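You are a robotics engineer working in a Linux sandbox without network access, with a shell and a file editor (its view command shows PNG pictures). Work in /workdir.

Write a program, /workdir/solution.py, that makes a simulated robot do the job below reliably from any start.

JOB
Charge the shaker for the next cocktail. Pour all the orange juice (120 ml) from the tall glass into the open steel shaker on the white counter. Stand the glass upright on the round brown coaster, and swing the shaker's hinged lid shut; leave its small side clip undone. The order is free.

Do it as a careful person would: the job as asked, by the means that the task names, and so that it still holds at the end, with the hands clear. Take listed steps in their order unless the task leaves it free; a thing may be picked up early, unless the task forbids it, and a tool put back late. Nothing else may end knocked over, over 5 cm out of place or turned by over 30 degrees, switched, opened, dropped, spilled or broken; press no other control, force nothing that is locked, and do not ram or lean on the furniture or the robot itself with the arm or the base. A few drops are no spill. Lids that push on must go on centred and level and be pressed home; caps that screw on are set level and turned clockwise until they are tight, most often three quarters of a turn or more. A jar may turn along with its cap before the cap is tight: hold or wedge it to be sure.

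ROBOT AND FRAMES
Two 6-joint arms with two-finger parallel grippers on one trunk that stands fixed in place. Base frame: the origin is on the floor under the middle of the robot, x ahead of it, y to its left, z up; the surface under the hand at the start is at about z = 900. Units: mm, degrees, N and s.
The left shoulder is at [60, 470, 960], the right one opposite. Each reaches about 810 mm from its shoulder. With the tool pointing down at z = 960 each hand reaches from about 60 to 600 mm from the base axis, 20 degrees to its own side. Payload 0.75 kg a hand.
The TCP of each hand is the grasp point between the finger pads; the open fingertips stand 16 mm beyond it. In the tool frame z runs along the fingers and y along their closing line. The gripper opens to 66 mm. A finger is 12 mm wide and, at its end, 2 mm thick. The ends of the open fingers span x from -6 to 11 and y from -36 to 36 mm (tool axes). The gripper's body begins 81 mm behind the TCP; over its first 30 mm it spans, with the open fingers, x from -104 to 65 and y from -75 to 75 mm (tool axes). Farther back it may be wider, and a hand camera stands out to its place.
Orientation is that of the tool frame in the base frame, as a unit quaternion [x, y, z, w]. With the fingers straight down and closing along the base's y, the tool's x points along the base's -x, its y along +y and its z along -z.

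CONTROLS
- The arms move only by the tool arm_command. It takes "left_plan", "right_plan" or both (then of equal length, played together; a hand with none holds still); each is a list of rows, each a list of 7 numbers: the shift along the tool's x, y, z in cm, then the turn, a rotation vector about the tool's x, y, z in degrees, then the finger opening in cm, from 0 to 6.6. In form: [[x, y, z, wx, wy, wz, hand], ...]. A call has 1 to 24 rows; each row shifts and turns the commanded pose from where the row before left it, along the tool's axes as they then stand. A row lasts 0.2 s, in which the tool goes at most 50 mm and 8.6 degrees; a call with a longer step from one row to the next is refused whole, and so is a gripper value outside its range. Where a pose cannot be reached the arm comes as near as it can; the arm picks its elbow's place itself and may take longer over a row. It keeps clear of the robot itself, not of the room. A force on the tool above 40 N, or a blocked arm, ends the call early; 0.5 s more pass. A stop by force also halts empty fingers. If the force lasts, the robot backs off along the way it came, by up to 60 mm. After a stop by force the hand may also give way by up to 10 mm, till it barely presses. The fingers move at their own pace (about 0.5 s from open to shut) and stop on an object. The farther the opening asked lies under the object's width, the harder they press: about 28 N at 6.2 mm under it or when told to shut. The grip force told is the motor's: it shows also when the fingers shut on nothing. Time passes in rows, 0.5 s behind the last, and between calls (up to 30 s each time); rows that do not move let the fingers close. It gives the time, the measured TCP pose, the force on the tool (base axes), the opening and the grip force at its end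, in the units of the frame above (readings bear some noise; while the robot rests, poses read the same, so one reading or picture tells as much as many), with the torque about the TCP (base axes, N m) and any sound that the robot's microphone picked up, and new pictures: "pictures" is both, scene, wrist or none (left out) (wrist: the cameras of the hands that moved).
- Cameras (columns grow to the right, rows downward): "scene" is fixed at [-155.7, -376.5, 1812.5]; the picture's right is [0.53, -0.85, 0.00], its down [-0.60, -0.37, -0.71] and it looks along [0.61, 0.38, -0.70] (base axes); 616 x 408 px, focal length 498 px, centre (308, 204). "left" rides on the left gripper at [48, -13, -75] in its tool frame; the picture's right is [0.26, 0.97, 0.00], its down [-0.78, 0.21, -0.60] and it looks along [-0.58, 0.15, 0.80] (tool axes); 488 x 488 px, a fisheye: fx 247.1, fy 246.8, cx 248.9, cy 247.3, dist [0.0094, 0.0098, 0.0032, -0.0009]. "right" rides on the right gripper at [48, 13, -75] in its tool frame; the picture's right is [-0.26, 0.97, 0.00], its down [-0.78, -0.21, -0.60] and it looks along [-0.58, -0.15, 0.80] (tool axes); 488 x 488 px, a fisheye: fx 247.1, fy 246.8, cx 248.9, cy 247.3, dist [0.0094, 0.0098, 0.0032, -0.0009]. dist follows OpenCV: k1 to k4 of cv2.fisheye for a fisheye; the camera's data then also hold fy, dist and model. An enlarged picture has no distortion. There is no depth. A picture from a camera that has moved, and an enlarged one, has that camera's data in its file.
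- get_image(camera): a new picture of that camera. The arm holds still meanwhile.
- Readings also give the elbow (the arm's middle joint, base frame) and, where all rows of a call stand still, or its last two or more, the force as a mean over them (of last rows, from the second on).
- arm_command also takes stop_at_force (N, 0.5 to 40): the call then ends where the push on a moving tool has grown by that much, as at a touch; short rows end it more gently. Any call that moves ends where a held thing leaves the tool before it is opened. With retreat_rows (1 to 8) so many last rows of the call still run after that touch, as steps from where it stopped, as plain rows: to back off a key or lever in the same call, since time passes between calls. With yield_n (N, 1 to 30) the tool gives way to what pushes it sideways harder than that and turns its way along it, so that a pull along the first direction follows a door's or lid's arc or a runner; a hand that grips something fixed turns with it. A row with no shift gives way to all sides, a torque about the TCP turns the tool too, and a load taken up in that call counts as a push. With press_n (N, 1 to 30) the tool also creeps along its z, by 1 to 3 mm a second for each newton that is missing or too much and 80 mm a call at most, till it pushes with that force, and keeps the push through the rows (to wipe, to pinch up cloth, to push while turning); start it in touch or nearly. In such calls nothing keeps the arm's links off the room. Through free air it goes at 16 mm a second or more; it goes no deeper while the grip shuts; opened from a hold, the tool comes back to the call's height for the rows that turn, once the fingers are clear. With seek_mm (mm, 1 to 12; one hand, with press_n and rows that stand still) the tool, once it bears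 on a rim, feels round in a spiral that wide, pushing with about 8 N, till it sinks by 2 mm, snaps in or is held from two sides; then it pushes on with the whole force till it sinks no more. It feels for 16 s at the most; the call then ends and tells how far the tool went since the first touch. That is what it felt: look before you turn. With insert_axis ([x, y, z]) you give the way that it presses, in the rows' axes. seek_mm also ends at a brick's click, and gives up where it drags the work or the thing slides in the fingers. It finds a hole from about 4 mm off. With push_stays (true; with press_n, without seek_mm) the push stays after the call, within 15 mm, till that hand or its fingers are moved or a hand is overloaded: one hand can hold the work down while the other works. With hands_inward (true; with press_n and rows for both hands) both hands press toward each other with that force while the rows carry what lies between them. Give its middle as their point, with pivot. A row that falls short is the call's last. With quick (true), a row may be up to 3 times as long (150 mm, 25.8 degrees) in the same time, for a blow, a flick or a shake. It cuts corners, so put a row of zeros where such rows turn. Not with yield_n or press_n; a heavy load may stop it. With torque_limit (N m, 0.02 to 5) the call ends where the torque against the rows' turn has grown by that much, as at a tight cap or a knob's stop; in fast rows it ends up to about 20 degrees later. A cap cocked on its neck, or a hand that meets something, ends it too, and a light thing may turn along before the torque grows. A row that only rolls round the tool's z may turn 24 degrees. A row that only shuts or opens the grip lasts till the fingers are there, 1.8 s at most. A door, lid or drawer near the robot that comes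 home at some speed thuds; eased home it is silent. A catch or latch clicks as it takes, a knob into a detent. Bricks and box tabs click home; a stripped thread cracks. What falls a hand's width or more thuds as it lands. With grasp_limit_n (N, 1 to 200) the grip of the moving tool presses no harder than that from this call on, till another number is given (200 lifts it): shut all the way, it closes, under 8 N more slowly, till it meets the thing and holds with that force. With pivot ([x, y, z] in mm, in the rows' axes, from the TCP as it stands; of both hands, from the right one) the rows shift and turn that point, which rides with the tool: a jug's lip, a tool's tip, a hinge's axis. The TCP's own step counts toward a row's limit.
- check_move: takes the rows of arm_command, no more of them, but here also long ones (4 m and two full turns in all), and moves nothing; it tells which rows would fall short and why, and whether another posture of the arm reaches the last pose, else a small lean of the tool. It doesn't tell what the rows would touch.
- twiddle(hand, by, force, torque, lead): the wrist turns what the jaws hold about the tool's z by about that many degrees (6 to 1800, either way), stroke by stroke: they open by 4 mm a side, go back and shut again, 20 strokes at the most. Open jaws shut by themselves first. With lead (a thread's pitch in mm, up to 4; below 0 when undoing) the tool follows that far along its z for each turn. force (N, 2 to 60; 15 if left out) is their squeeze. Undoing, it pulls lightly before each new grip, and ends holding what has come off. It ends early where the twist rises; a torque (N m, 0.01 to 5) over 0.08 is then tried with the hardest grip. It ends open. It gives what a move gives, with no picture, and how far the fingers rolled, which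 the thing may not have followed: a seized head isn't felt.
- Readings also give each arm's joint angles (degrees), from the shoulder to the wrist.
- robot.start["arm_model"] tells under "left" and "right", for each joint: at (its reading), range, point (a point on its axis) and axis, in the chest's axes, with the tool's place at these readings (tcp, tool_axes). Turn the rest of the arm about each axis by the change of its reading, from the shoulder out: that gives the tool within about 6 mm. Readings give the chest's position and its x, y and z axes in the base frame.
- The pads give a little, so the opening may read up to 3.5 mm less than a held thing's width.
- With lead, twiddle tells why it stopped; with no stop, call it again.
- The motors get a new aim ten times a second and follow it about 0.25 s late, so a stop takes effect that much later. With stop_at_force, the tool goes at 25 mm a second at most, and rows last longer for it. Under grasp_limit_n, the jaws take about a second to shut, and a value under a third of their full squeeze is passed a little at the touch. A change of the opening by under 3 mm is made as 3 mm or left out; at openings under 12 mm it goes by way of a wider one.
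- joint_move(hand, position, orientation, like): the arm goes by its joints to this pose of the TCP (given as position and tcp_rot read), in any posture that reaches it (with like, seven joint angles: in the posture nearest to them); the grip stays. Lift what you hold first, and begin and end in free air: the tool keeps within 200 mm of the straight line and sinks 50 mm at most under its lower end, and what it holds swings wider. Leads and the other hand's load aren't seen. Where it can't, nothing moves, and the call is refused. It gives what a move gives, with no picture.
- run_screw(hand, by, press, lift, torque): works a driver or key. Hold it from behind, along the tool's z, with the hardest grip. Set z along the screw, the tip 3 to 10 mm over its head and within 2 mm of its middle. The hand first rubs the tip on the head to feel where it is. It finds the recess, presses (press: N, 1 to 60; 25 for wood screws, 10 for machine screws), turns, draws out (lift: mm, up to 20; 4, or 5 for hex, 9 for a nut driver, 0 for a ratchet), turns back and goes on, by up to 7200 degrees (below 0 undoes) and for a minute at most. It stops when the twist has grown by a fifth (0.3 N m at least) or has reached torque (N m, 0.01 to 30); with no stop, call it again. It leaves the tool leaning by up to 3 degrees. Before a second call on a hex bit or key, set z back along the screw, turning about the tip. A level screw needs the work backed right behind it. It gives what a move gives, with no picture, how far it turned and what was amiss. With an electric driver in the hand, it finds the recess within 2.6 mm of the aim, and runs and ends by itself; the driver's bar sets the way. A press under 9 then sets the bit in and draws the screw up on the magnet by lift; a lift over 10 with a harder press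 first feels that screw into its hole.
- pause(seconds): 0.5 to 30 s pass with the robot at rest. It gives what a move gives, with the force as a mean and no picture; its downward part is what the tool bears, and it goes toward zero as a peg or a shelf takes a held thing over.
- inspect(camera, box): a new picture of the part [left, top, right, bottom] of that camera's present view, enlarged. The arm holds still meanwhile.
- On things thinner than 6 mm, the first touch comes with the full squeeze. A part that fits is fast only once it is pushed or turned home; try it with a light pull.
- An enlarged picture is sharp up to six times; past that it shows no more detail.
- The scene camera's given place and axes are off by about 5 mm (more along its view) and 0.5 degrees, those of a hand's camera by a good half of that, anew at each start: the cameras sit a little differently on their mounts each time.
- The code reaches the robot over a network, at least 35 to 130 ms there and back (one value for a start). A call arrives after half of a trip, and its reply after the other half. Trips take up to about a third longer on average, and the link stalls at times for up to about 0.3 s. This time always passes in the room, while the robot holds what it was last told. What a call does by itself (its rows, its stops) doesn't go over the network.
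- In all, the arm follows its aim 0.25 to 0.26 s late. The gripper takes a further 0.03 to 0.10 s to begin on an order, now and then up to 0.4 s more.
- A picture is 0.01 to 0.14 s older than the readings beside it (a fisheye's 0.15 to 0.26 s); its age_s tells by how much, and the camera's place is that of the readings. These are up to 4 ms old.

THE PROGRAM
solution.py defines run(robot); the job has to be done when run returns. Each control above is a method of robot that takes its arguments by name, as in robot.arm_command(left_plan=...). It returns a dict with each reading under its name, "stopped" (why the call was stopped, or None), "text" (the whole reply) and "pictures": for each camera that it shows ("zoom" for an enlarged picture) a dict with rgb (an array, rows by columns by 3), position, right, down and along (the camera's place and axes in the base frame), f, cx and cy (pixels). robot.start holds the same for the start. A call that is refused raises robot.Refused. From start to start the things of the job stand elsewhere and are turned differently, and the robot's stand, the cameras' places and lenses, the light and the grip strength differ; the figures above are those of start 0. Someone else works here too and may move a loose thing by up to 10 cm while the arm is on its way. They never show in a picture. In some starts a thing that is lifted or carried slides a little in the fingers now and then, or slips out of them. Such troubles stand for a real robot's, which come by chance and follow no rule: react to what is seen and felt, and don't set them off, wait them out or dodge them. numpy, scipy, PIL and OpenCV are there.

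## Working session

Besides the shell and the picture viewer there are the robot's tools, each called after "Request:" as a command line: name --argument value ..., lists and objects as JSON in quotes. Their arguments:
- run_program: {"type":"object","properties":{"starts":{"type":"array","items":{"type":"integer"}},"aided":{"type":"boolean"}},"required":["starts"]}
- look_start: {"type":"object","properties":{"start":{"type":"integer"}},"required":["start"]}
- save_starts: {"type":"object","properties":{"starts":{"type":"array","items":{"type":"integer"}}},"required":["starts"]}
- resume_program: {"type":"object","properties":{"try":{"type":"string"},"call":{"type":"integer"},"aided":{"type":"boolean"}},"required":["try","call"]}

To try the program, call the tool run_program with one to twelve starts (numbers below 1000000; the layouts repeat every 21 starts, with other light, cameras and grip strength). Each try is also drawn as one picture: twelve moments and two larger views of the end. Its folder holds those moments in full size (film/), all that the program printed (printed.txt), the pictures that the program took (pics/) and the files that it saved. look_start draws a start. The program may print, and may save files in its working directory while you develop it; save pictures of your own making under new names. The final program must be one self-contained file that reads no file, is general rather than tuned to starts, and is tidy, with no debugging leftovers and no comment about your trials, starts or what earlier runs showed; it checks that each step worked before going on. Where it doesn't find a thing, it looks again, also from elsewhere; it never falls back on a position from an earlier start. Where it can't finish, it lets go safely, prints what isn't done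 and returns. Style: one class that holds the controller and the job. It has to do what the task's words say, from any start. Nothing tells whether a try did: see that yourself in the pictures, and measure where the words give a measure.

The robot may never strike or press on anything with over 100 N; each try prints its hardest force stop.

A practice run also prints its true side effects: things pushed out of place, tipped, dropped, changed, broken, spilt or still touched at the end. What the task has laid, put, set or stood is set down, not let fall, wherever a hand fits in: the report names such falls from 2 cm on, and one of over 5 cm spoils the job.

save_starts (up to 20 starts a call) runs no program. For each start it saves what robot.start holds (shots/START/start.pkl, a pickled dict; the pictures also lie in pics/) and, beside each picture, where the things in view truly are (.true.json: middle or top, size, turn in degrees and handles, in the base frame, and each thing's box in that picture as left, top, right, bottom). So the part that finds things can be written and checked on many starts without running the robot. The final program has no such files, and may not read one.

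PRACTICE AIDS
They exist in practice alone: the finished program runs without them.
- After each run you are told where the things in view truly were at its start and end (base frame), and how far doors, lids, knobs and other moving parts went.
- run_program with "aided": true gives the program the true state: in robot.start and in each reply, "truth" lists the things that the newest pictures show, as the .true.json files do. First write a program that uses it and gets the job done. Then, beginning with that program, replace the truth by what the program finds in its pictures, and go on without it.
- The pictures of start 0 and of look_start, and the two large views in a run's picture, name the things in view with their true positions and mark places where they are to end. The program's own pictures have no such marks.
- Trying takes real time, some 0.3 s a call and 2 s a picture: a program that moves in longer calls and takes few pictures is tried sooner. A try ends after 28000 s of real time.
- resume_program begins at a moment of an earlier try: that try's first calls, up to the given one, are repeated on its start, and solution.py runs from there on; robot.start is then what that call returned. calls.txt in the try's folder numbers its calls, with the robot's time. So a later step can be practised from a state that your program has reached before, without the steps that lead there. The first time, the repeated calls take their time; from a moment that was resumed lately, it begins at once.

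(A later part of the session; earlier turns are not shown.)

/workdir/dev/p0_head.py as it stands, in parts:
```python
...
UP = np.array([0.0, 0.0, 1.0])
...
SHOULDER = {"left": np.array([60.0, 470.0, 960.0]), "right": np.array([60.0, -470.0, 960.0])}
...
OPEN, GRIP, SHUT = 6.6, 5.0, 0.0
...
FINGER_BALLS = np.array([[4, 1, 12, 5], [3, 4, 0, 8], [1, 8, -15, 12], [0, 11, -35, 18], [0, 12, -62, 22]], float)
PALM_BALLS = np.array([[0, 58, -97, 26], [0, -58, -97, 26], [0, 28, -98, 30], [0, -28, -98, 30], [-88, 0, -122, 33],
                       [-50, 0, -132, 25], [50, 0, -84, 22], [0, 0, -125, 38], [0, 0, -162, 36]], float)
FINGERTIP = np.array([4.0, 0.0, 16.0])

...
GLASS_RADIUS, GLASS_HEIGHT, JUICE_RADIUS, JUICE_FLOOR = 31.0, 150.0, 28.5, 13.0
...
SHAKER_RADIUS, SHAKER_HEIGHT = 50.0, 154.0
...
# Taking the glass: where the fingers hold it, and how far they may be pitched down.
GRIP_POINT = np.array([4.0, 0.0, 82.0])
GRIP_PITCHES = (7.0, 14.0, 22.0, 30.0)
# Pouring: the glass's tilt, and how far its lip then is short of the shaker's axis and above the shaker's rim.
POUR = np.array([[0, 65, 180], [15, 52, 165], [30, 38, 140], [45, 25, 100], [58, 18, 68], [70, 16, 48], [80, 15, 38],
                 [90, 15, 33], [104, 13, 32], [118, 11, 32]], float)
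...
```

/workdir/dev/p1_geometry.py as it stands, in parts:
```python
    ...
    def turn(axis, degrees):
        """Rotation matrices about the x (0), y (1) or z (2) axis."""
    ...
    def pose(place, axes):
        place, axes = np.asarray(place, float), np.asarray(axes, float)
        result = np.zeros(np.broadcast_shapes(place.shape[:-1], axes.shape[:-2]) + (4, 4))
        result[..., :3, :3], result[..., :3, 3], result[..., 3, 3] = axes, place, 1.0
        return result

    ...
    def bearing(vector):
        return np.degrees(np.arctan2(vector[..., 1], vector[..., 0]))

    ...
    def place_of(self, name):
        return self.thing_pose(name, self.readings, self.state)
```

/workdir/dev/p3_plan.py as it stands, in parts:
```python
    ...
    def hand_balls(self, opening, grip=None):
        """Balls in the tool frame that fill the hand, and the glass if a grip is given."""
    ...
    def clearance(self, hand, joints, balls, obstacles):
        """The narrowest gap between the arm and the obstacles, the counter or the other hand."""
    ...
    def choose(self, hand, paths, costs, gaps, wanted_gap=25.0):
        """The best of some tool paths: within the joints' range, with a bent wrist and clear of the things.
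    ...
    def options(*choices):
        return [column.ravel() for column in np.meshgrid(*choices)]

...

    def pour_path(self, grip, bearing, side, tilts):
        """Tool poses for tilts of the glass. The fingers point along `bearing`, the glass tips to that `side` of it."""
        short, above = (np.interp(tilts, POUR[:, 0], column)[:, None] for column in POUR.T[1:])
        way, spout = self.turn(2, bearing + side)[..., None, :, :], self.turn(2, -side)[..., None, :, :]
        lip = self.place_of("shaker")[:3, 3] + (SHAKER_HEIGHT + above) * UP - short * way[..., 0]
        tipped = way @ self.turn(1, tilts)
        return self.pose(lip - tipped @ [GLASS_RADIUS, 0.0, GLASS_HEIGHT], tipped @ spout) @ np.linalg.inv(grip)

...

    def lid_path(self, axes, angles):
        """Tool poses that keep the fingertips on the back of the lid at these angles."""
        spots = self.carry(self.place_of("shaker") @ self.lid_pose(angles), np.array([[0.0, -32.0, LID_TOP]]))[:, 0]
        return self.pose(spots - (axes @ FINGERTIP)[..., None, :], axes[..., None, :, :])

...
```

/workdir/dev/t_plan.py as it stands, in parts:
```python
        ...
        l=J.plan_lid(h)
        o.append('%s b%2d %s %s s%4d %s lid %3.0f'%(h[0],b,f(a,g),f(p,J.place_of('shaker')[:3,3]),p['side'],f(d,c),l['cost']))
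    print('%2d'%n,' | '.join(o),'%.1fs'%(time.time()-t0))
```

```bash
cd /workdir; python - <<'E'
import re
p='dev/p0_head.py'; s=open(p).read()
a=s.index("PALM_BALLS"); b=s.index("FINGERTIP")
s=s[:a]+'''PALM_BALLS = np.array([[0, 58, -96, 23], [0, -58, -96, 23], [0, 28, -100, 28], [0, -28, -100, 28], [0, 0, -125, 38],
                       [0, 0, -162, 36], [50, 0, -84, 22], [-50, 0, -130, 22], [-96, 9, -114, 18], [-96, -9, -114, 18],
                       [-80, 9, -123, 18], [-80, -9, -123, 18]], float)
'''+s[b:]
s=s.replace("[4.0, 0.0, 82.0]","[4.0, 0.0, 75.0]").replace("(7.0, 14.0, 22.0, 30.0)","(5.0, 12.0, 20.0, 28.0)")
open(p,'w').write(s)
p='dev/p3_plan.py'; s=open(p).read()
a=s.index("    def pour_path"); b=s.index("    def lid_path")
s=s[:a]+'''    def pour_path(self, grip, bearing, side, offset, tilts):
        """Tool poses for tilts of the glass.

        The fingers point along `bearing`, the glass tips to that `side` of it, `offset` beside the shaker's axis.
        """
        short, above = (np.interp(tilts, POUR[:, 0], column)[:, None] for column in POUR.T[1:])
        way, spout = self.turn(2, bearing + side)[..., None, :, :], self.turn(2, -side)[..., None, :, :]
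        lip = self.place_of("shaker")[:3, 3] + (SHAKER_HEIGHT + above) * UP
        lip = lip - short * way[..., 0] + np.asarray(offset)[..., None, None] * way[..., 1]
        tipped = way @ self.turn(1, tilts)
        return self.pose(lip - tipped @ [GLASS_RADIUS, 0.0, GLASS_HEIGHT], tipped @ spout) @ np.linalg.inv(grip)

    def plan_pour(self, hand, grip):
        sides = np.outer([-1, 1], [40.0, 52.0, 65.0, 78.0, 90.0, 104.0]).ravel()
        aside, side, offset = self.options(np.arange(-64.0, 65.0, 8.0), sides, [-9.0, 0.0, 9.0])
        bearings = self.bearing(self.place_of("shaker")[:3, 3] - SHOULDER[hand]) + aside
        balls, obstacles = self.hand_balls(GRIP + 0.8, grip), self.obstacles("glass")
        plan = self.choose(hand, self.pour_path(grip, bearings, side, offset, POUR[:, 0]),
                           0.04 * np.abs(aside) + 0.08 * np.abs(np.abs(side) - 85.0) + 0.3 * np.abs(offset),
                           lambda joints: self.clearance(hand, joints, balls, obstacles).min(1), 28.0)
        index = plan.get("index", 0)
        return dict(plan, bearing=bearings[index], side=side[index], offset=offset[index])

'''+s[b:]
open(p,'w').write(s)
E
cat dev/p0_head.py dev/p1_geometry.py dev/p2_vision.py dev/p3_plan.py > dev/tmp.py; sed -i "s/s%4d %s lid/s%4d o%2d %s lid/; s/p\['side'\],f/p['side'],p['offset'],f/" dev/t_plan.py; python dev/t_plan.py
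```

```text
 0 l b 5   4/g21/a 18  14/g13/a 16 s 104 o 9     ---      lid   3 | r b 5   1/g21/a  0   2/g28/a-24 s  78 o 0   1/g25/a-18 lid inf 0.4s
 1 l b20   1/g41/a 18   2/g28/a -8 s -65 o 0     ---      lid inf | r b 5   1/g21/a  0  13/g13/a 24 s -90 o-9   0/g25/a  0 lid  14 0.4s
 2 l b 5     ---       13/g13/a-16 s -90 o-9     ---      lid   1 | r b 5   5/g21/a 36   4/g26/a 40 s  52 o 0   0/g25/a  0 lid   3 0.7s
 3 l b12   1/g32/a-18   6/g23/a-32 s -65 o 0     ---      lid   3 | r b 5   2/g21/a 18  22/g12/a-24 s -78 o-9   0/g25/a  0 lid  16 0.4s
 4 l b12   1/g32/a-18   3/g22/a 32 s -78 o 0     ---      lid inf | r b 5   1/g21/a  0     ---      s -40 o-9   1/g25/a  6 lid inf 0.3s
 5 l b 5   9/g21/a 48   3/g22/a-32 s -78 o 0     ---      lid   7 | r b 5   1/g21/a  0  16/g11/a -8 s -90 o-9   0/g25/a  0 lid   6 0.5s
 6 l b 5   5/g21/a 24   3/g24/a 24 s -78 o 0     ---      lid inf | r b 5   4/g21/a-30  14/g15/a-48 s -65 o 0   0/g25/a  0 lid   1 0.5s
 7 l b 5     ---        4/g27/a-40 s -78 o 0     ---      lid   3 | r b 5   3/g21/a-24  15/g13/a-32 s -78 o-9   2/g25/a-24 lid   6 0.5s
 8 l b 5   2/g21/a-12   2/g26/a-32 s  78 o 0     ---      lid   6 | r b 5   4/g21/a 30   8/g22/a -8 s -78 o 0   0/g25/a  0 lid inf 0.5s
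 9 l b 5     ---       13/g15/a-64 s -65 o 0     ---      lid   1 | r b 5   4/g21/a 30   4/g28/a 32 s  78 o 0   0/g25/a  0 lid   1 0.6s
10 l b 5     ---        3/g28/a-24 s  78 o 0   1/g25/a 18 lid  17 | r b12   1/g32/a 18   6/g22/a  0 s -78 o 0   0/g36/a -6 lid inf 0.4s
11 l b 5  24/g 6/a-18   3/g24/a 40 s -78 o 0     ---      lid inf | r b 5   1/g21/a  0  12/g16/a-40 s -65 o 0   0/g25/a  0 lid   1 0.7s
12 l b12   1/g32/a 18   2/g25/a 32 s -78 o 0     ---      lid inf | r b 5   2/g21/a-12  12/g14/a-16 s -65 o-9   0/g25/a  0 lid   6 0.5s
13 l b 5     ---       12/g13/a-16 s -90 o-9     ---      lid   9 | r b 5   2/g21/a-18   8/g22/a  8 s  90 o 9   2/g25/a-30 lid   4 0.3s
14 l b 5   2/g21/a-12   3/g28/a-24 s  78 o 0     ---      lid  10 | r b12   2/g32/a-24   3/g28/a-16 s -65 o 0   1/g36/a-12 lid inf 0.5s
15 l b 5     ---        3/g32/a-16 s -52 o 0     ---      lid inf | r b 5   2/g21/a-18  15/g13/a  0 s -90 o-9   0/g25/a  0 lid   1 0.6s
16 l b 5     ---        3/g28/a 48 s  78 o 0     ---      lid   1 | r b20   5/g23/a 54   3/g21/a 24 s -78 o 0   1/g49/a-18 lid inf 0.6s
17 l b20   3/g30/a 42   3/g21/a 24 s -78 o 0     ---      lid inf | r b 5   4/g21/a-30   6/g21/a-40 s -52 o 0   2/g25/a-30 lid   2 0.7s
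18 l b 5     ---        3/g24/a-32 s -78 o 0     ---      lid   9 | r b 5   2/g21/a-18  19/g10/a -8 s -90 o-9   0/g25/a  0 lid   8 0.4s
19 l b28   5/g21/a-42   4/g22/a  0 s -65 o 0  10/g15/a 24 lid inf | r b 5   3/g19/a-18  13/g13/a 40 s -90 o-9   0/g25/a  0 lid   3 0.6s
20 l b 5  10/g17/a 30   3/g28/a 48 s  78 o 0     ---      lid   1 | r b12   2/g32/a-24   3/g23/a 32 s -78 o 0   1/g36/a-12 lid inf 0.7s
```

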